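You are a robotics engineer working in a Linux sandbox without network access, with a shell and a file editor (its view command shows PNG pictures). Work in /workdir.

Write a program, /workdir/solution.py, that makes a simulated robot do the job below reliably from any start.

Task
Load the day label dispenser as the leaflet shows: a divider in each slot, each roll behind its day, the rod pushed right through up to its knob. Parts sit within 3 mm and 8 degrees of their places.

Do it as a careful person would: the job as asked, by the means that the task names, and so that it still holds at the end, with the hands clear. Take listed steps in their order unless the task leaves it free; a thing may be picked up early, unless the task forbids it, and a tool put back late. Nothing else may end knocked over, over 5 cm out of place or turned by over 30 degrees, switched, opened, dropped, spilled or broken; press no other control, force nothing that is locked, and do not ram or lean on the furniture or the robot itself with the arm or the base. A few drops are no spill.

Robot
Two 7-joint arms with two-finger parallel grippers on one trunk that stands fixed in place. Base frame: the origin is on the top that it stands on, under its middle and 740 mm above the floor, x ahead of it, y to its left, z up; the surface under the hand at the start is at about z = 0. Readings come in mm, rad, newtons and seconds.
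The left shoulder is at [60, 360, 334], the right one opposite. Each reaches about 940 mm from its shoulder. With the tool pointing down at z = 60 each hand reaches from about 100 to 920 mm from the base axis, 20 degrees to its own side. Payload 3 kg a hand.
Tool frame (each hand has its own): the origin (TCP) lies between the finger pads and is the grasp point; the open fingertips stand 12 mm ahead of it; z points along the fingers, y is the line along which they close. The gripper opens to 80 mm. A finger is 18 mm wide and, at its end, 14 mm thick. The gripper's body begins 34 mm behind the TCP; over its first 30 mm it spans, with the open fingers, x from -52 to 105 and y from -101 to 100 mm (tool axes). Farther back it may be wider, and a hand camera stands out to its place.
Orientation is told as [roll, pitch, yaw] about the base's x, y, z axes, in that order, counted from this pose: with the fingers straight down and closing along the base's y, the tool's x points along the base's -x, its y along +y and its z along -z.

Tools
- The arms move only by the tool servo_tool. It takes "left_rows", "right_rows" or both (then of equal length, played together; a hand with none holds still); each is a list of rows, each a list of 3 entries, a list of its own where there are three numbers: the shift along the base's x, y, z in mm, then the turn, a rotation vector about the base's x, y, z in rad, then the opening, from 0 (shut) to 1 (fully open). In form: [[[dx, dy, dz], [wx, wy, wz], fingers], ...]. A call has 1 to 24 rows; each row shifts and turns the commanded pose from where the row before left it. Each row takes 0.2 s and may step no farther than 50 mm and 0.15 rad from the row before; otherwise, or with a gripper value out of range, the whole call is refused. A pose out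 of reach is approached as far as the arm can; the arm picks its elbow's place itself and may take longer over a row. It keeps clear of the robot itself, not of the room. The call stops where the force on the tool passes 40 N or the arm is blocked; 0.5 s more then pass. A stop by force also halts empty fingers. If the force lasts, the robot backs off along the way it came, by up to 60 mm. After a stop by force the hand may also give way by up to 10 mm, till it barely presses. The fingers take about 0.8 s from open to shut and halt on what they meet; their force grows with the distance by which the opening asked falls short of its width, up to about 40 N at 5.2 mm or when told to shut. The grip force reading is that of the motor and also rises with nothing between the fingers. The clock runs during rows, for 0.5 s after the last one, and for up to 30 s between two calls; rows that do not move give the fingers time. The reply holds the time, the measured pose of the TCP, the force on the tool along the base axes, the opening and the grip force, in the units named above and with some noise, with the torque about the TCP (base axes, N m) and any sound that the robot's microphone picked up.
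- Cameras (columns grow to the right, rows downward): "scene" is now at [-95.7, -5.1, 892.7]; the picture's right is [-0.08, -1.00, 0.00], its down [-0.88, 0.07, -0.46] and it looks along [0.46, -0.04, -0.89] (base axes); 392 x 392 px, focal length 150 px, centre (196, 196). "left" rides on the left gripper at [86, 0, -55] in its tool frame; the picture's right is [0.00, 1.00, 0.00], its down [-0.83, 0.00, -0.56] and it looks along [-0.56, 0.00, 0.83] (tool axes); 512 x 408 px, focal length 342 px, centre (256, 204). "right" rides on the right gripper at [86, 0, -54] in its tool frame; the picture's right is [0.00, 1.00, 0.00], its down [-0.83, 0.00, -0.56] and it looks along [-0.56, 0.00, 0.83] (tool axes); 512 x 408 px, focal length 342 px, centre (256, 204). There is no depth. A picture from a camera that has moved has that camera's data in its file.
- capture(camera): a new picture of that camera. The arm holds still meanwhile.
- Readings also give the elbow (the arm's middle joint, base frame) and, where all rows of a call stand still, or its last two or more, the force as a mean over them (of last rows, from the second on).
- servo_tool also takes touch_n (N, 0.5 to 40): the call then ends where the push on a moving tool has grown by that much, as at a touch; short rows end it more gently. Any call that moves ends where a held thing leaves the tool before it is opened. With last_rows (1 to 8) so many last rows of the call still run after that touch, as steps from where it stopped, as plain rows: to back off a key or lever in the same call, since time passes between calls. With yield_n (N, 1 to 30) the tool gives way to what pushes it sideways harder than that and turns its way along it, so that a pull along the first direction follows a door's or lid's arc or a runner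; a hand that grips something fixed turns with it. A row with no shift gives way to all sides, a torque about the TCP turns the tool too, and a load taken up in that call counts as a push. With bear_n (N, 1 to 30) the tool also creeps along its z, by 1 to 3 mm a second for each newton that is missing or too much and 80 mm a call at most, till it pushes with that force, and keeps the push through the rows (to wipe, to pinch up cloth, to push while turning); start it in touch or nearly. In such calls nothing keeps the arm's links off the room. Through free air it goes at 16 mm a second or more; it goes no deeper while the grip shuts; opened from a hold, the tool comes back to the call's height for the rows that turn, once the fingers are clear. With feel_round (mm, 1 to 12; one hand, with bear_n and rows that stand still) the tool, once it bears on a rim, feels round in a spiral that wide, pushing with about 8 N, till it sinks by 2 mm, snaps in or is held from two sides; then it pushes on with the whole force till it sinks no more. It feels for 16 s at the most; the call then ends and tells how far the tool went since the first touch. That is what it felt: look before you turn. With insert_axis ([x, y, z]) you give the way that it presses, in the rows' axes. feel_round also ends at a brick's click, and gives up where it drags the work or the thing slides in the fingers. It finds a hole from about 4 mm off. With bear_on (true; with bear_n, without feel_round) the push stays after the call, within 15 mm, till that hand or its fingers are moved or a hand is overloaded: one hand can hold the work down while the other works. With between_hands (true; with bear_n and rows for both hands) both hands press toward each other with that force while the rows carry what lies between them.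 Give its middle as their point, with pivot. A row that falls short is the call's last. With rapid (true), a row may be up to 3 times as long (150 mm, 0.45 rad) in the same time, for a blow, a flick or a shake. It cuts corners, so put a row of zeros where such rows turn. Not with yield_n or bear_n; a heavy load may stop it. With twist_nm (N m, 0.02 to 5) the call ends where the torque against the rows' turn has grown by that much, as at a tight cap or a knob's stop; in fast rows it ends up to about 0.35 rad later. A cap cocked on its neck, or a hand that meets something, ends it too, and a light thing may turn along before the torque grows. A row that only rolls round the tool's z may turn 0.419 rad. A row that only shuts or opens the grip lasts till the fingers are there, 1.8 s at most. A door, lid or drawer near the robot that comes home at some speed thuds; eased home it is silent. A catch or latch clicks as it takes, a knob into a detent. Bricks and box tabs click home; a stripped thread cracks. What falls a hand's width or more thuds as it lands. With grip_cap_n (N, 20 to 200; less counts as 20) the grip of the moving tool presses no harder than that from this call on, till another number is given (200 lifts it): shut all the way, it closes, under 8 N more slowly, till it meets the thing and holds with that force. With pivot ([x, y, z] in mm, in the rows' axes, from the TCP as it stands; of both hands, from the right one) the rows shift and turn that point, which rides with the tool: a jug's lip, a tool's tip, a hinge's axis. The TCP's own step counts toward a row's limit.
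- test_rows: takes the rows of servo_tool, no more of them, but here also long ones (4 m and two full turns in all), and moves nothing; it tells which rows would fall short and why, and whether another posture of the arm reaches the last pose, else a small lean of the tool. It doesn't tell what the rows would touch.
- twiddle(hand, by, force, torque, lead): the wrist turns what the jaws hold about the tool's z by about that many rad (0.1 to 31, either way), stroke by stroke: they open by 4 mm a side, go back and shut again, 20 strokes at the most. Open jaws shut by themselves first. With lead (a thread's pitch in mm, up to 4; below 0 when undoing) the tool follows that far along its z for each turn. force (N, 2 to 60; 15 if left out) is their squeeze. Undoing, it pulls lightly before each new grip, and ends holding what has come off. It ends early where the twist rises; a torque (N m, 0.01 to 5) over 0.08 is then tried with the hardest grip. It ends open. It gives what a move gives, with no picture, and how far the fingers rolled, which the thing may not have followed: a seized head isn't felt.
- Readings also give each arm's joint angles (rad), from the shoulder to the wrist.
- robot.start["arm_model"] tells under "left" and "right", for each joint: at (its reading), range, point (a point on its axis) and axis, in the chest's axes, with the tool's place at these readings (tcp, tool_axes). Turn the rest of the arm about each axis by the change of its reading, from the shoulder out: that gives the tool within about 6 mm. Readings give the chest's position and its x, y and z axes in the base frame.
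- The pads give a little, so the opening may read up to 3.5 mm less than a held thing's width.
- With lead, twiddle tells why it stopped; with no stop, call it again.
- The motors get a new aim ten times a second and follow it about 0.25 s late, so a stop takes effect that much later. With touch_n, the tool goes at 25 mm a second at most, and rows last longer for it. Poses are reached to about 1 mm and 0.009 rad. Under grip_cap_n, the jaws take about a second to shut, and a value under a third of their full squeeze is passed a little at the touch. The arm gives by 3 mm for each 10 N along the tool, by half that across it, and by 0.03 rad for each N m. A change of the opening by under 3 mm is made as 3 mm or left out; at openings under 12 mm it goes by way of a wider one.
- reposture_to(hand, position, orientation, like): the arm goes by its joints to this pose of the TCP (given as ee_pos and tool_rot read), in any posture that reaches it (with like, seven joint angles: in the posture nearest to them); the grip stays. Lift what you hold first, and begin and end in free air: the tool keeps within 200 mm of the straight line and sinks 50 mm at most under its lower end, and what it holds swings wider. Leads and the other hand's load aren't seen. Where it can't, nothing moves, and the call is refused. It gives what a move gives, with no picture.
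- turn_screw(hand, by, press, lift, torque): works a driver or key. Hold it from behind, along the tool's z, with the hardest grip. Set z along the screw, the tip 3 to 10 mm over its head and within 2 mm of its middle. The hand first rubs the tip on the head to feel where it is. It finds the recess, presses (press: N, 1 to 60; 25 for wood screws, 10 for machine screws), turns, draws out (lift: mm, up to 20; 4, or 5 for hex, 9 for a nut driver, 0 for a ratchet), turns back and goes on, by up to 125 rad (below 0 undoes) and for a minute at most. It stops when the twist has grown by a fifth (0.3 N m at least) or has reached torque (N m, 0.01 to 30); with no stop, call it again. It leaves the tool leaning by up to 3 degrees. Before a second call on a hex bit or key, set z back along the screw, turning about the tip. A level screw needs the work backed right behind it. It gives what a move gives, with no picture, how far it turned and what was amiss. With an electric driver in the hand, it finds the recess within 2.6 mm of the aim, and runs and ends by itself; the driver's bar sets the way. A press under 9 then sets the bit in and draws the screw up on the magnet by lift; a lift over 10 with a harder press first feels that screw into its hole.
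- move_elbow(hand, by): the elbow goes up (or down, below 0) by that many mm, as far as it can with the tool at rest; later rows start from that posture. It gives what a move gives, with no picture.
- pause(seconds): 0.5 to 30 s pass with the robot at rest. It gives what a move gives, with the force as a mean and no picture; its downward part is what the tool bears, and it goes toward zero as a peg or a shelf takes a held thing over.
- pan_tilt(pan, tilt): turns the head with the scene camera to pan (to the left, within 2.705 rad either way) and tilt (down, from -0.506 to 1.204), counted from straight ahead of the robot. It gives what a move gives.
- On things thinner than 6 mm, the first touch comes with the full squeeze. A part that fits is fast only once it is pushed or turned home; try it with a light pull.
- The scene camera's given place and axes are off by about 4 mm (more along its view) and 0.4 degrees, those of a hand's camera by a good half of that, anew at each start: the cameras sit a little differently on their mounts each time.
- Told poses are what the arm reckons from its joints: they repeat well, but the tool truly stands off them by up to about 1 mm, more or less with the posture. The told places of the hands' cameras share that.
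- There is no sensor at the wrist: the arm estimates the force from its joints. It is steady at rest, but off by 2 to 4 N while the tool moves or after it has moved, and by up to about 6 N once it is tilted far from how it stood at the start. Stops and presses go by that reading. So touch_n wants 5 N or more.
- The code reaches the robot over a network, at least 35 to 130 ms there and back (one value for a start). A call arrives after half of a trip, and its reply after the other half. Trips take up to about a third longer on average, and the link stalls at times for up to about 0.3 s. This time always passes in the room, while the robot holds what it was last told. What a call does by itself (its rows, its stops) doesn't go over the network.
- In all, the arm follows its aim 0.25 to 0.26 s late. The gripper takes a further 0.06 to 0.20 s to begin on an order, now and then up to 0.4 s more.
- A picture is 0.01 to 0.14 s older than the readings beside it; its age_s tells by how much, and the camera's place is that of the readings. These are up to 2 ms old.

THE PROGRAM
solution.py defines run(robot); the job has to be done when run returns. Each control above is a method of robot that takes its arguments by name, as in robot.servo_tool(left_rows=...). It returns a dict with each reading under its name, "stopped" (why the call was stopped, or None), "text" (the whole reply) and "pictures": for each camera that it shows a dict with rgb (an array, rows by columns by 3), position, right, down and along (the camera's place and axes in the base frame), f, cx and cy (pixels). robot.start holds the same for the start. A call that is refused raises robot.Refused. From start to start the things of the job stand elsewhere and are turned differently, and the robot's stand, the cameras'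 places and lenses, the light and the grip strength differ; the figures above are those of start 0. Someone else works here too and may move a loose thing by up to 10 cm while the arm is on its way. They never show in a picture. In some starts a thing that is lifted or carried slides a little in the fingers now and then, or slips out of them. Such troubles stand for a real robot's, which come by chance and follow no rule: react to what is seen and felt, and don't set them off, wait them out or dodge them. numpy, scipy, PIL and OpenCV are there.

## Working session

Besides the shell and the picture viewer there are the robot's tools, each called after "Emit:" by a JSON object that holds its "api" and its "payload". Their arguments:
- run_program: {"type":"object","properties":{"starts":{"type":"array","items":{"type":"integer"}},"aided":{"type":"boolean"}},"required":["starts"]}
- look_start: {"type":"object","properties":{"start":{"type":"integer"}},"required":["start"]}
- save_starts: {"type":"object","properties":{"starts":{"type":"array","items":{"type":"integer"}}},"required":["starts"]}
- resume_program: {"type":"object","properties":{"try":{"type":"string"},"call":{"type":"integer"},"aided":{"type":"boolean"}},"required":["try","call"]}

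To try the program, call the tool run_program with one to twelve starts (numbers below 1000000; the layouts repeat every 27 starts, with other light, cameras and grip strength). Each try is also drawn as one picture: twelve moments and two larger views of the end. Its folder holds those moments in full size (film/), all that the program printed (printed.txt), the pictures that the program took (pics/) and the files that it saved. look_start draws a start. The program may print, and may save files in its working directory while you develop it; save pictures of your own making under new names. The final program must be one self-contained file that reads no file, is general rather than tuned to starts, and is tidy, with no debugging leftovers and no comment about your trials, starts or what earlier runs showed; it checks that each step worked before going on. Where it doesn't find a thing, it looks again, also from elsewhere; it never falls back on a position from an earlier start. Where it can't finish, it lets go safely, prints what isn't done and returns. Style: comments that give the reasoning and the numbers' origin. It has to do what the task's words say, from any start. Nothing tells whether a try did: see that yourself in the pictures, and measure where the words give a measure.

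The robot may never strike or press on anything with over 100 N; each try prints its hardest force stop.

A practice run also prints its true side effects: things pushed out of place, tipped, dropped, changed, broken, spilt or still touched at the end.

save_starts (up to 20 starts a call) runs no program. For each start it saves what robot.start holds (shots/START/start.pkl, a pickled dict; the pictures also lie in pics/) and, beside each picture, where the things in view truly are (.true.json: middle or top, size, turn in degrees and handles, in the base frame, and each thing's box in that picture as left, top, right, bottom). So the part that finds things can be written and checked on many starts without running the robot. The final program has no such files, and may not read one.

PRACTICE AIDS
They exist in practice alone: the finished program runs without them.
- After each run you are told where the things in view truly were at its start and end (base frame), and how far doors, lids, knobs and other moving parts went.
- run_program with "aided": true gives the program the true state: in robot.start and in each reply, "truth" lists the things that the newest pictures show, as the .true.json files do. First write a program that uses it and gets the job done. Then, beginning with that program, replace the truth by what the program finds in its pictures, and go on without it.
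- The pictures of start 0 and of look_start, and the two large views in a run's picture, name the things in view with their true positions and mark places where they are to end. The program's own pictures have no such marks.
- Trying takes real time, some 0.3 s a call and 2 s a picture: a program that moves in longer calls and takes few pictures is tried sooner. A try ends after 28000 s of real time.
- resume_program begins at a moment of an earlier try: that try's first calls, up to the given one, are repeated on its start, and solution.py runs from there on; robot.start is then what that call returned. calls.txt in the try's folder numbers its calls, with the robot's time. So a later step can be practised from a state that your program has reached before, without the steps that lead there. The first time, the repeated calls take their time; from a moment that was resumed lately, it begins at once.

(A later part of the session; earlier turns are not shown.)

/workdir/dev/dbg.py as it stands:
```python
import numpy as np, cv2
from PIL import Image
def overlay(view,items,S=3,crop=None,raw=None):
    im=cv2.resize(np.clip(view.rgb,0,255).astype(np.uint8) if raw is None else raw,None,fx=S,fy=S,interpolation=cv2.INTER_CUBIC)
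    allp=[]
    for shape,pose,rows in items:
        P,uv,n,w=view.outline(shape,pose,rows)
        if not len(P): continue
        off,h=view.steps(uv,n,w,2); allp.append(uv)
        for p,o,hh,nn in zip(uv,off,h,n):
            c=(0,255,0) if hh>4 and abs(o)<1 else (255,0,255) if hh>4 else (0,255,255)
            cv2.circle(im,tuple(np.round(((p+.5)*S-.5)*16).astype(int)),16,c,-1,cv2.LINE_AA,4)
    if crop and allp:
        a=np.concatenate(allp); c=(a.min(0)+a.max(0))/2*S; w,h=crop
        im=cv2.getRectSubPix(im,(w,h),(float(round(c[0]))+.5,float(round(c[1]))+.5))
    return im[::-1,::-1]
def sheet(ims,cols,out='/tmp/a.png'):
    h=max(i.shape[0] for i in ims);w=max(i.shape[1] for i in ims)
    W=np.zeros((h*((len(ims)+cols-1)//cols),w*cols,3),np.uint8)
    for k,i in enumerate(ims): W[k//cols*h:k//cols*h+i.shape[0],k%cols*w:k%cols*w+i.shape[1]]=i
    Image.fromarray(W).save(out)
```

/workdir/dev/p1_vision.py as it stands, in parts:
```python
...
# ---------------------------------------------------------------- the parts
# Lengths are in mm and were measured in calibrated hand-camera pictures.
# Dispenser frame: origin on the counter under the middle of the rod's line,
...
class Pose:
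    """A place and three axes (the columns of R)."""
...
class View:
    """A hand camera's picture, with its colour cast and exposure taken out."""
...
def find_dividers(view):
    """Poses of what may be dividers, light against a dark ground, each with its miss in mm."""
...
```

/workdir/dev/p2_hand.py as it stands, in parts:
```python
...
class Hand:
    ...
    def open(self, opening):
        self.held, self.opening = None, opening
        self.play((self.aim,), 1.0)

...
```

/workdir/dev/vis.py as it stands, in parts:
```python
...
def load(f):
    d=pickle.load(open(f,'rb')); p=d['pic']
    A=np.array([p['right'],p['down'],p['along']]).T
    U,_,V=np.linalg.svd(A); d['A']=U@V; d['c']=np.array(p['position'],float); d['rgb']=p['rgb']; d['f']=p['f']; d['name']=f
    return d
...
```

Emit:
{"api": "run_program", "payload": {"starts": [1], "aided": true}}

```text
start 1: the program ran to its end; ended at 162 s after 141 calls; force stops 0; side effects: none; picture: runs/011_start1/film.png
truly, at the start (base frame, mm): day label dispenser middle [333.0, -83.0, 33.0], turned -99.0 degrees; monday label roll middle [357.0, 198.0, 31.0], turned -90.0 degrees; tuesday label roll middle [232.0, 186.0, 31.0], turned -90.0 degrees; wednesday label roll middle [232.0, 302.0, 31.0], turned -90.0 degrees; thursday label roll middle [357.0, 136.0, 31.0], turned -90.0 degrees; friday label roll middle [232.0, 244.0, 31.0], turned -90.0 degrees; saturday label roll middle [357.0, 260.0, 31.0], turned -90.0 degrees; sunday label roll middle [232.0, 128.0, 31.0], turned -90.0 degrees; roll divider middle [232.0, -295.0, 36.0], turned -90.0 degrees; roll divider middle [232.0, -345.0, 36.0], turned -90.0 degrees; roll divider middle [232.0, -395.0, 36.0], turned -90.0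 degrees; roll divider middle [347.0, -295.0, 36.0], turned -90.0 degrees; roll divider middle [347.0, -345.0, 36.0], turned -90.0 degrees; roll divider middle [347.0, -395.0, 36.0], turned -90.0 degrees; dispenser rod middle [327.0, -470.0, 18.0], turned -180.0 degrees; day label leaflet middle [597.0, -90.0, 133.0], turned -90.0 degrees
truly, at the end (base frame, mm): day label dispenser middle [333.0, -83.0, 33.0], turned -99.0 degrees; monday label roll middle [357.0, 198.0, 31.0], turned -90.0 degrees; tuesday label roll middle [232.0, 186.0, 31.0], turned -90.0 degrees; wednesday label roll middle [232.0, 302.0, 31.0], turned -90.0 degrees; thursday label roll middle [357.0, 136.0, 31.0], turned -90.0 degrees; friday label roll middle [232.0, 244.0, 31.0], turned -90.0 degrees; saturday label roll middle [357.0, 260.0, 31.0], turned -90.0 degrees; sunday label roll middle [232.0, 128.0, 31.0], turned -90.0 degrees; roll divider middle [232.0, -297.0, 36.0], turned -90.0 degrees; roll divider middle [338.0, -101.0, 37.0], turned -99.0 degrees; roll divider middle [344.0, -68.0, 37.0], turned -99.0 degrees; roll divider middle [333.0, -134.0, 37.0], turned -99.0 degrees; roll divider middle [349.0, -36.0, 37.0], turned -99.0 degrees; roll divider middle [355.0, -4.0, 37.0], turned -99.0 degrees; day label leaflet middle [597.0, -90.0, 133.0], turned -90.0 degrees; white roll tray middle [327.0, 215.0, 6.0], turned -90.0 degrees
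divider 6: no divider is to be seen
Not done: no divider is to be seen ['divider 6', 'Monday roll', 'Tuesday roll', 'Wednesday roll', 'Thursday roll', 'Friday roll', 'Saturday roll', 'Sunday roll', 'rod']
```

```bash
cd /workdir; cat runs/011_start1/log.txt | cut -c1-170; ls runs/011_start1/*.pkl | tail -8
```

```text
[15 16s] calibrated right [-0.4923 -2.0643  3.7503 -0.0051 -0.0022  0.0145] 0.99
[19 21s] take <[ 346.8  -395.67   45.  ] [ 0.    0.   -1.01]> 1.00
[26 30s] dispenser <[339.13 -86.06   0.28] [  0.     0.   -10.37]> 1.00
[26 30s] held <[ 0.46 -2.71  6.55] [ 0.    0.   -1.12]> 0.98
[29 32s] dispenser <[339.2  -85.97   0.29] [  0.     0.   -10.35]> 1.00
[29 32s] held <[-0.08  0.02  0.06] [ 0.   -0.    0.08]> 0.98
[31 35s]    ! ['stopped in row 8 (right hand): the force on the tool changed by as much as was asked; the '] [-0.7, 0.9, 4.9] [355.7, -3.6, 57.8]
[32 36s]    ! ['stopped in row 2 (right hand): the force on the tool changed by as much as was asked; the '] [-0.8, -1.4, 3.4] [355.7, -3.6, 57.8]
[32 36s] divider in 0 0 8.08
[36 40s] dispenser <[340.44 -85.64   0.18] [  0.     0.   -10.35]> 1.00
[36 40s] divider seat 0 <[0.68 0.   0.9 ] [0. 0. 0.]> 0.60
[41 45s] take <[ 346.74 -346.77   45.  ] [ 0.    0.   -1.28]> 1.00
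[48 54s] dispenser <[339.63 -86.3    0.25] [  0.     0.   -10.34]> 1.00
[48 54s] held <[ 0.32 -1.99  6.77] [ 0.    0.   -1.32]> 0.98
[51 56s] dispenser <[339.52 -86.12   0.23] [  0.     0.   -10.35]> 1.00
[51 56s] held <[ 0.2  -0.    0.42] [ 0.   -0.    0.01]> 0.98
[53 59s]    ! ['stopped in row 8 (right hand): the force on the tool changed by as much as was asked; the '] [2.9, -0.7, 2.8] [347.3, -35.6, 57.4]
[54 60s]    ! ['stopped in row 2 (right hand): the force on the tool changed by as much as was asked; the '] [1.0, -0.5, 3.0] [347.2, -35.5, 57.5]
[54 60s] divider in 1 0 8.57
[58 63s] dispenser <[341.31 -85.69   0.16] [  0.     0.   -10.35]> 1.00
[58 63s] divider seat 1 <[-0.48 -0.    1.85] [0. 0. 0.]> 0.77
[63 69s] take <[ 231.86 -397.1    45.  ] [ 0.    0.   -1.29]> 1.00
[70 80s] dispenser <[340.33 -86.56  -0.11] [  0.     0.   -10.34]> 1.00
[70 80s] held <[ 0.1  -0.78  5.48] [-0.   -0.   -0.32]> 0.98
[73 82s] dispenser <[340.44 -86.32  -0.18] [  0.     0.   -10.31]> 1.00
[73 82s] held <[ 0.03 -0.01  0.32] [-0.    0.   -0.02]> 0.98
[75 86s]    ! ['stopped in row 8 (right hand): the force on the tool changed by as much as was asked; the '] [-0.4, 0.0, 3.4] [342.4, -67.5, 56.9]
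[76 87s]    ! ['stopped in row 2 (right hand): the force on the tool changed by as much as was asked; the '] [-0.9, -1.2, 3.5] [342.5, -67.6, 56.9]
[76 87s] divider in 2 0 7.50
[80 90s] dispenser <[341.77 -85.72  -0.36] [  0.     0.   -10.35]> 1.00
[80 90s] divider seat 2 <[-0.22  0.    1.85] [0. 0. 0.]> 0.82
[85 95s] take <[ 231.73 -346.87   45.  ] [ 0.    0.   -1.32]> 1.00
[92 104s] dispenser <[340.92 -86.3   -0.4 ] [  0.     0.   -10.32]> 1.00
[92 104s] held <[ 0.56 -1.6   5.83] [ 0.    0.   -1.42]> 0.98
[95 106s] dispenser <[340.91 -86.26  -0.22] [  0.     0.   -10.34]> 1.00
[95 106s] held <[ 0.06 -0.    0.24] [ 0.   -0.    0.01]> 0.98
[97 109s]    ! ['stopped in row 8 (right hand): the force on the tool changed by as much as was asked; the '] [-1.7, -1.6, 4.8] [337.6, -100.9, 57.8]
[98 110s]    ! ['stopped in row 2 (right hand): the force on the tool changed by as much as was asked; the '] [-2.1, 0.7, 4.0] [337.7, -100.8, 57.7]
[98 110s] divider in 3 0 7.70
[102 113s] dispenser <[342.2  -85.69  -0.26] [  0.     0.   -10.36]> 1.00
[102 113s] divider seat 3 <[-0.21  0.    1.76] [0. 0. 0.]> 0.69
[111 125s] take <[ 346.82 -297.64   45.  ] [ 0.    0.   -1.29]> 1.00
[118 133s] dispenser <[341.48 -86.3   -0.34] [  0.     0.   -10.35]> 0.99
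[118 133s] held <[ 0.03 -1.49  5.41] [ 0.   -0.   -1.22]> 0.98
[121 135s] dispenser <[341.65 -86.48  -0.19] [  0.     0.   -10.36]> 1.00
[121 135s] held <[0.1  0.01 0.1 ] [-0.    0.    0.03]> 0.98
[123 138s]    ! ['stopped in row 8 (right hand): the force on the tool changed by as much as was asked; the '] [-1.9, -0.6, 3.9] [332.7, -133.5, 57.1]
[124 139s]    ! ['stopped in row 2 (right hand): the force on the tool changed by as much as was asked; the '] [-0.7, -1.0, 3.3] [332.9, -133.5, 57.0]
[124 139s] divider in 4 0 7.00
[128 143s] dispenser <[340.3  -85.47  -0.18] [  0.     0.   -10.33]> 1.00
[128 143s] divider seat 4 <[0.16 0.   1.23] [0. 0. 0.]> 0.58
runs/011_start1/v121.pkl
runs/011_start1/v128.pkl
runs/011_start1/v131.pkl
runs/011_start1/v133.pkl
runs/011_start1/v135.pkl
runs/011_start1/v137.pkl
runs/011_start1/v139.pkl
runs/011_start1/v141.pkl
```

```bash
cd /workdir; cat >> dev/dbg.py <<'E'
import pickle
def loadv(f,mod,mount=None):
    d=pickle.load(open(f,'rb')); v=mod.View(d['pic'],d['mount'] if mount is None else mount); v.tool=mod.Pose(*d['tool']); v.d=d
    v.held=None if d['held'] is None else mod.Pose(*d['held'])
    return v
E
cat > dev/t6.py <<'E'
import sys,glob,pickle,time; sys.path.insert(0,'dev')
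import p1_vision as M
from p1_vision import *; from dbg import *
v=loadv('runs/011_start1/v131.pkl',M)
grey = v.rgb.mean(2)
ground = cv2.morphologyEx(grey, cv2.MORPH_OPEN, np.ones((41, 41)))
mask = (grey > 1.45 * ground + 8) & (ground < 105)
for p,m in find_dividers(v): print(np.round(p.p),round(m,2))
ims=[overlay(v,[],2),cv2.resize((mask*255).astype(np.uint8),None,fx=2,fy=2)[::-1,::-1,None].repeat(3,2)]
for s,h in ((0,'left'),(3,'right')):
    st=pickle.load(open('shots/%d/start.pkl'%s,'rb')); im=st['pictures'][h]['rgb']
    ims+=[cv2.resize(im[280:,10:180],None,fx=6,fy=6,interpolation=cv2.INTER_CUBIC)[::-1,::-1]]
sheet(ims,2)
E
python dev/t6.py
```

```text
[ 348. -282.   45.] 4.63
[ 364. -322.    6.] 6.28
[ 331. -373.    6.] 6.51
[349. -62.  45.] 8.17
[343. -93.  45.] 5.23
[ 340. -120.   45.] 2.42
[ 296. -104.   45.] 21.5
[ 291. -133.   45.] 19.06
[ 286. -162.   45.] 17.33
[ 280. -193.   45.] 15.95
[ 306. -224.    6.] 13.02
[ 249. -388.   45.] 10.33
[ 246. -351.   45.] 8.37
[ 234. -329.   45.] 6.55
[ 218. -464.   45.] 66.66
[ 203. -274.    6.] 8.67
[ 163. -437.   45.] 69.27
```

View /tmp/a.png

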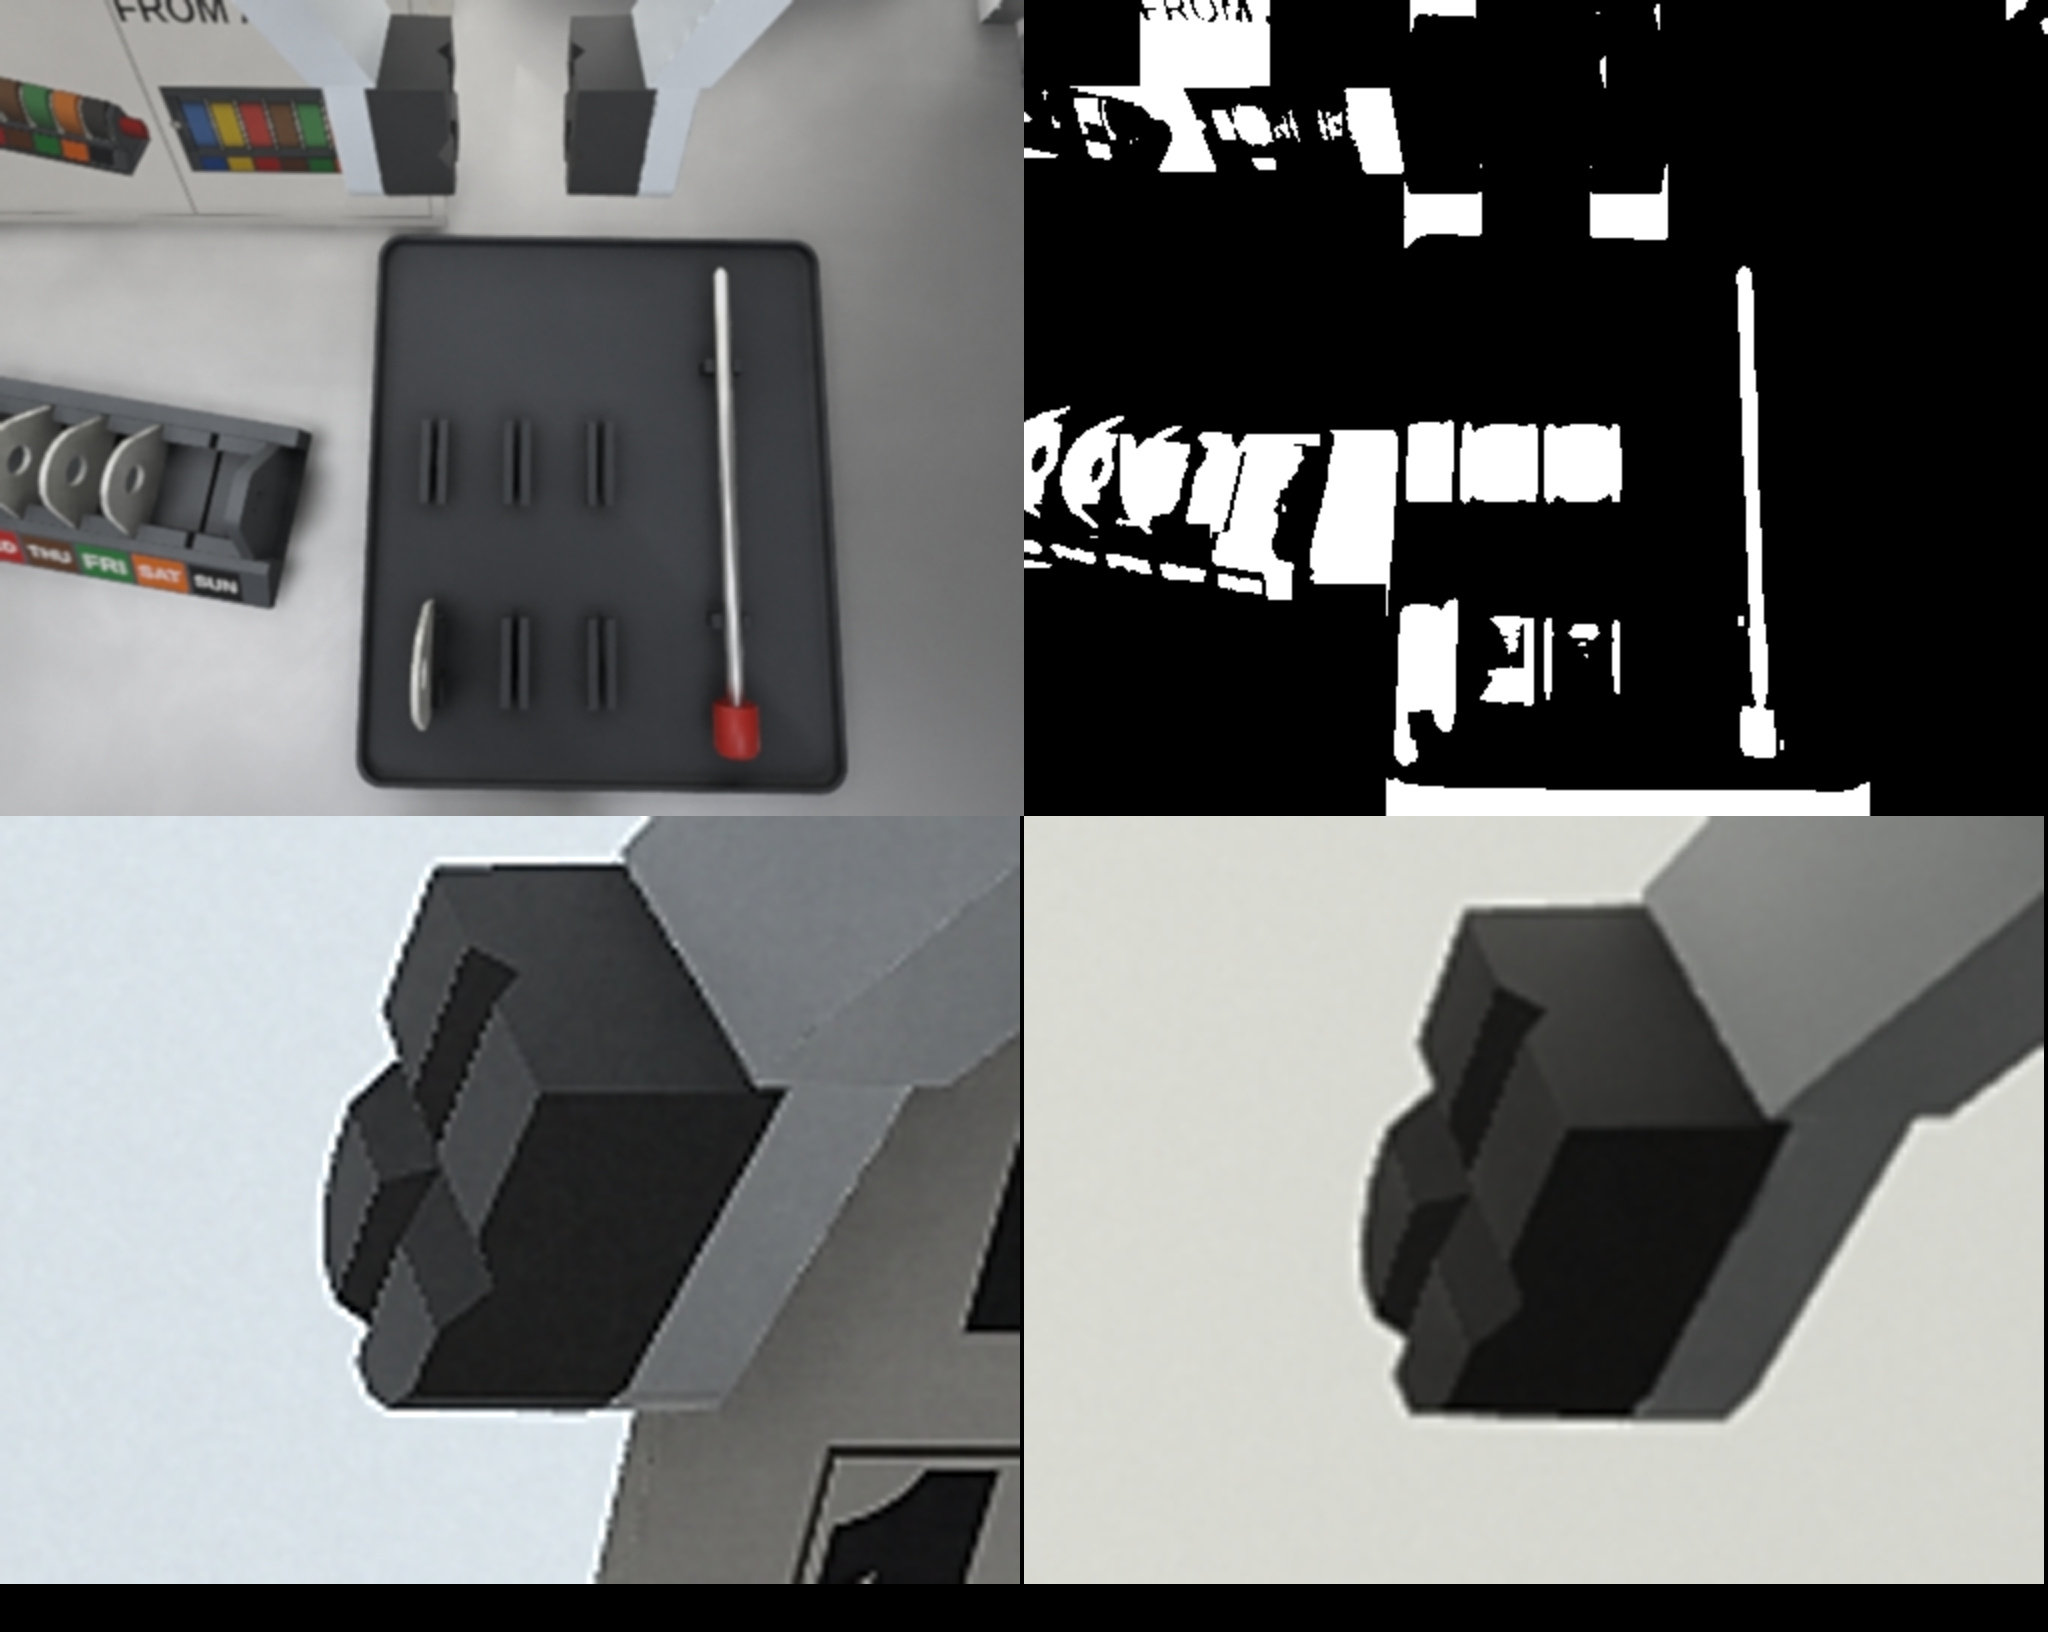

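```bash
cd /workdir; cat dev/build.sh; wc dev/*.py; cat dev/p1_vision.py
```

```text
#!/bin/sh
cd /workdir; cat dev/p1_vision.py dev/p2_hand.py dev/p3_job.py dev/p9_debug.py $1 > solution.py; python -m pyflakes solution.py 2>/dev/null; python -c "import ast;ast.parse(open('solution.py').read())"
  126   412  8148 dev/aided.py
   36   110  1828 dev/base.py
   14    37   735 dev/chk.py
   26    97  1369 dev/dbg.py
   11    19   638 dev/e_grip.py
   24    51  1281 dev/m1.py
   50   107  2649 dev/m2.py
   24    88  1528 dev/m3.py
   13    31   858 dev/m4.py
   13    43   663 dev/mont.py
  376  2325 17592 dev/p1_vision.py
  128   676  5586 dev/p2_hand.py
  379  2205 18348 dev/p3_job.py
   40   225  1995 dev/p9_debug.py
   13    43   701 dev/pk.py
   12    49   743 dev/t1.py
    7    21   378 dev/t2.py
    9    27   399 dev/t3.py
   22    77  1297 dev/t4.py
   20    70  1075 dev/t5.py
   13    52   690 dev/t6.py
   48   118  2280 dev/vis.py
 1404  6883 70781 total
import cv2
import numpy as np
from scipy.optimize import least_squares
from scipy.spatial import ConvexHull
from scipy.spatial.transform import Rotation

# ---------------------------------------------------------------- the parts
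# Lengths are in mm and were measured in calibrated hand-camera pictures.
# Dispenser frame: origin on the counter under the middle of the rod's line,
# X to the back, Y toward Monday, Z up. Dividers and rolls have their origin in
# their hole and y along it; the rod has its origin at its tip, y toward it.
DAYS = ("Monday", "Tuesday", "Wednesday", "Thursday", "Friday", "Saturday", "Sunday")
COLOURS = np.array([(30, 70, 170), (215, 185, 25), (175, 35, 35), (100, 60, 40),
                    (35, 115, 50), (205, 100, 25)], float)  # Monday to Saturday; Sunday is black
PITCH = 33.0                                      # from one day's bay to the next
LABEL_HALF = 15.1                                 # half the width of a day's patch on the front
LABEL_EDGES = ((-60.34, 12.76), (-41.79, 29.60))  # (X, Z) of its lower and upper edge
SLOT_RIM = 31.0                                   # height of the slots' mouths
DIVIDER_SEAT = 46.0                               # height of a seated divider's hole
DIVIDER_FOOT = 41.0                               # from its hole down to its lower edge
DIVIDER_HALF = 33.0                               # half its width; the slot is 1.3 longer than the divider
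ROLL_SEAT = 45.0                                  # height of a seated roll's axis
ROLL_RADIUS, ROLL_HALF = 26.5, 13.0
WALL = 121.0                                      # |Y| of the end walls' outer faces
HOLE = 45.5                                       # height of the rod's holes in them
SHAFT, SHAFT_RADIUS = 256.0, 4.5                  # from the rod's tip to its knob
KNOB, KNOB_RADIUS = 26.0, 12.0
TRAY = 4.0                                        # a tray's floor over the counter

X, Y, Z = np.eye(3)


def unit(v):
    return v / np.maximum(np.linalg.norm(v, axis=-1, keepdims=True), 1e-9)


def turn(vector):
    return Rotation.from_rotvec(vector).as_matrix()


class Pose:
    """A place and three axes (the columns of R)."""

    def __init__(self, p=(0, 0, 0), R=np.eye(3)):
        self.p, self.R = np.array(p, float), np.array(R, float)

    def __call__(self, points):
        return np.asarray(points, float) @ self.R.T + self.p

    def __matmul__(self, other):
        return Pose(self(other.p), self.R @ other.R)

    def inverse(self):
        return Pose(-self.p @ self.R, self.R.T)

    def shifted(self, by):
        return Pose(self.p + by, self.R)

    def nudged(self, six):
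        """Shifted and turned in its own axes."""
        return self @ Pose(six[:3], turn(six[3:6]))

    @property
    def yaw(self):
        return np.arctan2(-self.R[0, 1], self.R[1, 1])


def upright(p, yaw):
    return Pose(p, turn(Z * yaw))


# A shape tells, for an eye at a given place in the part's frame, the convex
# pieces whose outlines show. Each comes with the way (in RGB) in which the
# picture changes from outside to inside, or with None where that isn't known.
LIGHTER = unit(np.ones(3))
TINTS = unit(COLOURS - COLOURS.mean(1, keepdims=True))


def ring(radius, count=32):
    angles = np.arange(count) * 2 * np.pi / count
    return radius * np.c_[np.cos(angles), np.sin(angles)]


def prism(outline, y0, y1):
    return np.array([(x, y, z) for y in (y0, y1) for x, z in outline])


def label_shape(eye):
    return [(prism(LABEL_EDGES, (3 - k) * PITCH - LABEL_HALF, (3 - k) * PITCH + LABEL_HALF), TINTS[k])
            for k in range(6)]


# A 66 x 26 foot with square corners that tapers to an arc of radius 23 round the hole; 3 thick.
DIVIDER = prism(np.r_[ring(23.0)[:17], [(s * DIVIDER_HALF, z) for s in (-1, 1) for z in (-15, -DIVIDER_FOOT)]],
                -1.5, 1.5)


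def divider_shape(eye):
    return [(DIVIDER, LIGHTER)]


def roll_shape(day):
    def shape(eye):
        # The colour ends 1.5 short of a side, at a white margin, unless the coloured side itself shows.
        ends = [s * (ROLL_HALF if s * eye[1] > 2 * ROLL_HALF else ROLL_HALF - 1.5) for s in (-1, 1)]
        return [(prism(ring(ROLL_RADIUS), *ends), TINTS[day] if day < 6 else -LIGHTER)]
    return shape


ROD_KNOB = prism(ring(KNOB_RADIUS, 16), -SHAFT - KNOB, -SHAFT)
ROD_SHAFT = np.r_[prism(ring(SHAFT_RADIUS, 16), -SHAFT, -5), prism(ring(1.5, 8), -5, 0)]


def rod_shape(eye):
    return [(ROD_KNOB, TINTS[2]), (ROD_SHAFT, None)]  # the steel mirrors whatever is around it


# ---------------------------------------------------------------- seeing
FINGER_ROW = 280  # the fingers hide picture rows beyond this one


class View:
    """A hand camera's picture, with its colour cast and exposure taken out."""

    def __init__(self, picture, mount):
        u, _, v = np.linalg.svd(np.array([picture[k] for k in ("right", "down", "along")]).T)
        self.told, self.mount = Pose(picture["position"], u @ v), mount
        self.f, self.centre = picture["f"], np.array([picture["cx"], picture["cy"]]) - 0.5
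        rgb = cv2.GaussianBlur(picture["rgb"].astype(np.float32), (0, 0), 0.7)
        self.size = np.array(rgb.shape[1::-1])
        pixels = rgb[::4, ::4].reshape(-1, 3) + 1
        grey = pixels.mean(1)
        # Counter and trays are grey and fill most of any picture.
        cast = np.median((pixels / grey[:, None])[(grey > np.percentile(grey, 30)) & (grey < 245)], axis=0)
        self.rgb = (rgb / cast * 200 / np.percentile(grey, 95)).astype(np.float32)

    @property
    def camera(self):
        return self.told.nudged(self.mount)

    def project(self, points, camera=None):
        q = (camera or self.camera).inverse()(points)
        return self.centre + self.f * q[..., :2] / np.maximum(q[..., 2:], 1.0)

    def at_height(self, pixels, z):
        """Where the sight lines through these pixels pass the height z."""
        camera, pixels = self.camera, np.asarray(pixels, float)
        rays = np.concatenate([(pixels - self.centre) / self.f, np.ones_like(pixels[..., :1])], -1) @ camera.R.T
        return camera.p + rays * (z - camera.p[2]) / np.minimum(rays[..., 2:], -0.05)

    def shows(self, pixels, margin=4, rows=FINGER_ROW):
        return ((pixels > margin) & (pixels < np.minimum(self.size - 1 - margin, (np.inf, rows)))).all(-1)

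    def sample(self, pixels):
        pixels = np.asarray(pixels, np.float32)
        return cv2.remap(self.rgb, pixels[..., 0], pixels[..., 1], cv2.INTER_LINEAR, borderMode=cv2.BORDER_REPLICATE)

    def steps(self, pixels, inward, ways, reach):
        """Offset and height of the clearest colour step across each outline point."""
        s = np.arange(-reach - 1, reach + 1.01, 0.5)
        line = pixels[:, None] + s[:, None] * inward[:, None]
        along = inward[:, None, ::-1] * (1, -1)
        profile = sum(self.sample(line + side * along) for side in (-1, 0, 1)) / 3
        change = profile[:, 2:] - profile[:, :-2]
        rise = np.where(ways.any(1)[:, None], (change * ways[:, None]).sum(2), np.linalg.norm(change, axis=2))
        peaks = rise[:, 1:-1] * ((rise[:, 1:-1] >= rise[:, :-2]) & (rise[:, 1:-1] >= rise[:, 2:]))
        k = np.argmax(peaks / (1 + (s[2:-2] / reach) ** 2), axis=1)  # of two like steps the nearer is meant
        a, b, c = (rise[np.arange(len(k)), k + d] for d in (0, 1, 2))
        offset = s[2:-2][k] + 0.5 * np.clip(0.5 * (a - c) / np.minimum(a - 2 * b + c, -1e-6), -1, 1)
        return offset, peaks[np.arange(len(k)), k]

    def outline(self, shape, pose, rows=FINGER_ROW):
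        """Points every 3 pixels on the shape's outline: in the part, in the picture, inward, and their colour way."""
        found = []
        for corners, way in shape(pose.inverse()(self.camera.p)):
            depth = self.camera.inverse()(pose(corners))[:, 2]
            if depth.min() < 10:
                continue
            pixels = self.project(pose(corners))
            a = ConvexHull(pixels, qhull_options="QJ").vertices
            b = np.roll(a, -1)
            length = np.linalg.norm(pixels[b] - pixels[a], axis=1)
            ends = np.cumsum(length)
            marks = np.arange(1.5, ends[-1], max(3.0, ends[-1] / 600))
            side = np.searchsorted(ends, marks)
            a, b, t = a[side], b[side], 1 - (ends[side] - marks) / length[side]
            t = t * depth[a] / (t * depth[a] + (1 - t) * depth[b])  # even steps in the picture, not in the part
            points = corners[a] + t[:, None] * (corners[b] - corners[a])
            inward = unit(pixels[b] - pixels[a])[:, ::-1] * (-1, 1)
            ways = np.tile(np.zeros(3) if way is None else way, (len(t), 1))
            found.append(np.c_[points, self.project(pose(points)), inward, ways])
        found = np.concatenate(found + [np.zeros((0, 10))])
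        return np.split(found[self.shows(found[:, 3:5], rows=rows)], (3, 5, 7), axis=1)


def fit(views, shape, pose, spread, reaches=(6, 4, 2, 2), rows=FINGER_ROW, mount=None):
    """Moves a shape until its outline lies on the edges in the pictures.

    spread tells how far it may be off (mm and rad in its own axes; 0 holds it).
    With mount, the camera's seat on the hand is fitted too, and changed in place.
    Gives the pose and the share of the outline that lies on an edge.
    """
    spread = np.r_[spread, np.zeros(6) if mount is None else (3, 3, 3, 0.01, 0.01, 0.01)]
    free = spread > 0
    x, share = np.zeros(12), 0.0
    seats = [view.camera for view in views]

    def misses(values, seen):
        x[free] = values * spread[free]
        now = pose.nudged(x[:6])
        return np.concatenate([((view.project(now(points), seat.nudged(x[6:])) - pixels) * inward).sum(1)
                               for view, seat, points, pixels, inward in seen] + [0.5 * values])

    before = None if mount is None else mount.copy()
    for reach in reaches:
        seen, total = [], 0
        for view, seat in zip(views, seats):
            points, pixels, inward, ways = view.outline(shape, pose.nudged(x[:6]), rows)
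            total += len(points)
            if len(points):
                offset, height = view.steps(pixels, inward, ways, reach)
                clear = height > 4  # twice the grain of a noisy camera
                seen.append((view, seat, points[clear], (pixels + offset[:, None] * inward)[clear], inward[clear]))
        if sum(len(s[2]) for s in seen) < 15:
            return pose, 0.0
        result = least_squares(misses, x[free] / spread[free], args=(seen,), loss="soft_l1", f_scale=0.5, max_nfev=12)
        share = np.sum(np.abs(misses(result.x, seen)[:-free.sum()]) < 1.0) / total
        if mount is not None:
            mount[:] = before + x[6:]
    return pose.nudged(x[:6]), share


def blobs(view, mask, z, areas, gap=0.0):
    """Outlines (pixels) of the patches of a mask whose area, if they lie at height z, is within areas (mm^2).

    Gaps of up to gap mm within a patch are bridged.
    """
    mask = mask[:FINGER_ROW].astype(np.uint8)
    width = int(gap * view.f / (view.camera.p[2] - z)) | 1
    mask = cv2.morphologyEx(mask, cv2.MORPH_CLOSE, cv2.getStructuringElement(cv2.MORPH_ELLIPSE, (width, width)))
    found = []
    for contour in cv2.findContours(mask, cv2.RETR_EXTERNAL, cv2.CHAIN_APPROX_SIMPLE)[0]:
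        hull = cv2.convexHull(contour)[:, 0].astype(float)
        if len(hull) > 2 and areas[0] < cv2.contourArea(view.at_height(hull, z)[:, :2].astype(np.float32)) < areas[1]:
            found.append(hull)
    return found


def day_blobs(view, day, z, areas, gap):
    """The blobs of a day's colour. Hue decides, as it stays the same where a colour blurs into white or grey."""
    grey = view.rgb.mean(2)
    tint = view.rgb - grey[:, :, None]
    strength = np.linalg.norm(tint, axis=2)
    if day == 6:
        return blobs(view, (grey < 62) & (strength < 12), z, areas, gap)
    hue = (tint @ TINTS.T).argmax(2)
    mask = (strength > 16) & np.isin(hue, (3, 5) if day in (3, 5) else day)
    found = blobs(view, mask, z, areas, gap)
    if day in (3, 5):  # brown is a weak orange: about 45 against 130
        def strong(hull):
            inside = cv2.fillConvexPoly(np.zeros(mask.shape, np.uint8), hull.astype(np.int32), 1) > 0
            return np.percentile(strength[inside], 85) > 78
        found = [hull for hull in found if strong(hull) == (day == 5)]
    return found


def middle(hull):
    return np.array(cv2.minAreaRect(hull.astype(np.float32))[0])


def match_blob(view, hull, shape, pose, spread):
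    """Moves a shape until it spans a blob in each of 24 directions. Gives the pose and the mean miss in mm."""
    directions, spread = ring(1.0, 24), np.array(spread, float)
    free, x = spread > 0, np.zeros(6)
    span = (hull @ directions.T).max(0) + 0.5
    corners = shape(pose.inverse()(view.camera.p))[0][0]

    def misses(values):
        x[free] = values * spread[free]
        return np.r_[(view.project(pose.nudged(x)(corners)) @ directions.T).max(0) - span, 0.3 * values]

    result = least_squares(misses, np.zeros(free.sum()), loss="soft_l1", max_nfev=25)
    miss = np.abs(misses(result.x)[:24]).mean() * np.linalg.norm(pose.p - view.camera.p) / view.f
    return pose.nudged(x), miss


def find_dispenser(view):
    """The dispenser's pose from the row of day patches on its front, or None."""
    x, z = np.mean(LABEL_EDGES, axis=0)
    patches = [(day, view.at_height(middle(hull), z)) for day in range(6)
               for hull in day_blobs(view, day, z, (200, 1100), gap=0)]  # one is 30 x 25
    best, best_share = None, 0.6
    for day, a in patches:
        for other, b in patches:
            if 2 <= other - day <= 3 and abs(np.linalg.norm(a - b) - (other - day) * PITCH) < 6:
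                R = turn(Z * np.arctan2(b[0] - a[0], a[1] - b[1]))
                guess = Pose(a - R @ (x, (3 - day) * PITCH, z), R)
                if best is None or np.linalg.norm(guess.p - best.p) > 8:
                    pose, share = fit([view], label_shape, guess, (5, 5, 5, 0, 0, 0.1))
                    if share > best_share and abs(pose.p[2]) < 15:
                        best, best_share = pose, share
    return best


FLAT = turn(X * np.pi / 2)  # lays a divider or roll on its side


def best_match(view, hull, shape, heights):
    """The standing or lying pose that explains a blob best, and its miss in mm."""
    matches = []
    standing, lying = heights
    for yaw in np.arange(4) * np.pi / 4:
        guess = upright(view.at_height(middle(hull), standing), yaw)
        matches.append(match_blob(view, hull, shape, guess, (30, 30, 0, 0, 0, 1)))
    for yaw in np.arange(4) * np.pi / 2:
        guess = Pose(view.at_height(middle(hull), lying), turn(Z * yaw) @ FLAT)
        matches.append(match_blob(view, hull, shape, guess, (30, 0, 30, 0, 1, 0)))
    return min(matches, key=lambda match: match[1])


def find_rolls(view, day):
    """Poses that the day's roll may have, each with its miss in mm."""
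    return [best_match(view, hull, roll_shape(day), (TRAY + ROLL_RADIUS, TRAY + ROLL_HALF))
            for hull in day_blobs(view, day, 35, (600, 3800), gap=7)]


def find_dividers(view):
    """Poses of what may be dividers, light against a dark ground, each with its miss in mm."""
    grey = view.rgb.mean(2)
    ground = cv2.morphologyEx(grey, cv2.MORPH_OPEN, np.ones((41, 41)))
    mask = (grey > 1.45 * ground + 8) & (ground < 105)
    return [best_match(view, hull, divider_shape, (TRAY + DIVIDER_FOOT, TRAY + 1.5))
            for hull in blobs(view, mask, 45, (100, 4500))]


def best_shaft(views, starts, ends):
    """Of the lines from starts to ends, the index of the one that shows both edges of the shaft best, and how well."""
    starts, ends = np.broadcast_arrays(starts, ends)
    points = starts[:, None] + np.linspace(0.03, 0.95, 30)[:, None] * (ends - starts)[:, None]
    score = 0
    for view in views:
        side = unit(np.cross((ends - starts)[:, None], points - view.camera.p))
        steps = []
        for sign in (-1, 1):
            outer, inner = (view.project(points + sign * side * (SHAFT_RADIUS + d)) for d in (1.5, -1.5))
            steps.append(np.abs(view.sample(outer) - view.sample(inner)).mean(2) * view.shows(outer))
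        # The root keeps a short, bright stretch from outweighing a long, faint one.
        score = score + np.sqrt(np.minimum(*steps)).mean(1) / len(views)
    return score.argmax(), score.max()


def rod_pose(knob_end, tip):
    along = unit(tip - knob_end)
    across = unit(np.cross(along, Z))
    return Pose(knob_end + SHAFT * along, np.c_[across, along, np.cross(across, along)])


def rod_from_knob(views, knob, yaws, tilts):
    """The rod's pose among the given directions from the knob's middle, and how well its shaft shows."""
    yaw, tilt = (a.ravel() for a in np.meshgrid(yaws, tilts))
    along = np.c_[-np.sin(yaw) * np.cos(tilt), np.cos(yaw) * np.cos(tilt), np.sin(tilt)]
    starts, ends = knob + along * KNOB / 2, knob + along * (KNOB / 2 + SHAFT)
    best, score = best_shaft(views, starts, ends)
    return rod_pose(starts[best], ends[best]), score


def find_knobs(view):
    return [middle(hull) for hull in day_blobs(view, 2, 18, (300, 1300), gap=3)]  # one is 24 x 26


def meeting_point(views, pixels):
    """The point nearest to the sight lines through one pixel of each view."""
    eyes = [view.camera.p for view in views]
    rays = [unit(view.at_height(pixel, 0) - eye) for view, pixel, eye in zip(views, pixels, eyes)]
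    across = [np.eye(3) - np.outer(ray, ray) for ray in rays]
    return np.linalg.solve(sum(across), sum(a @ eye for a, eye in zip(across, eyes)))
```

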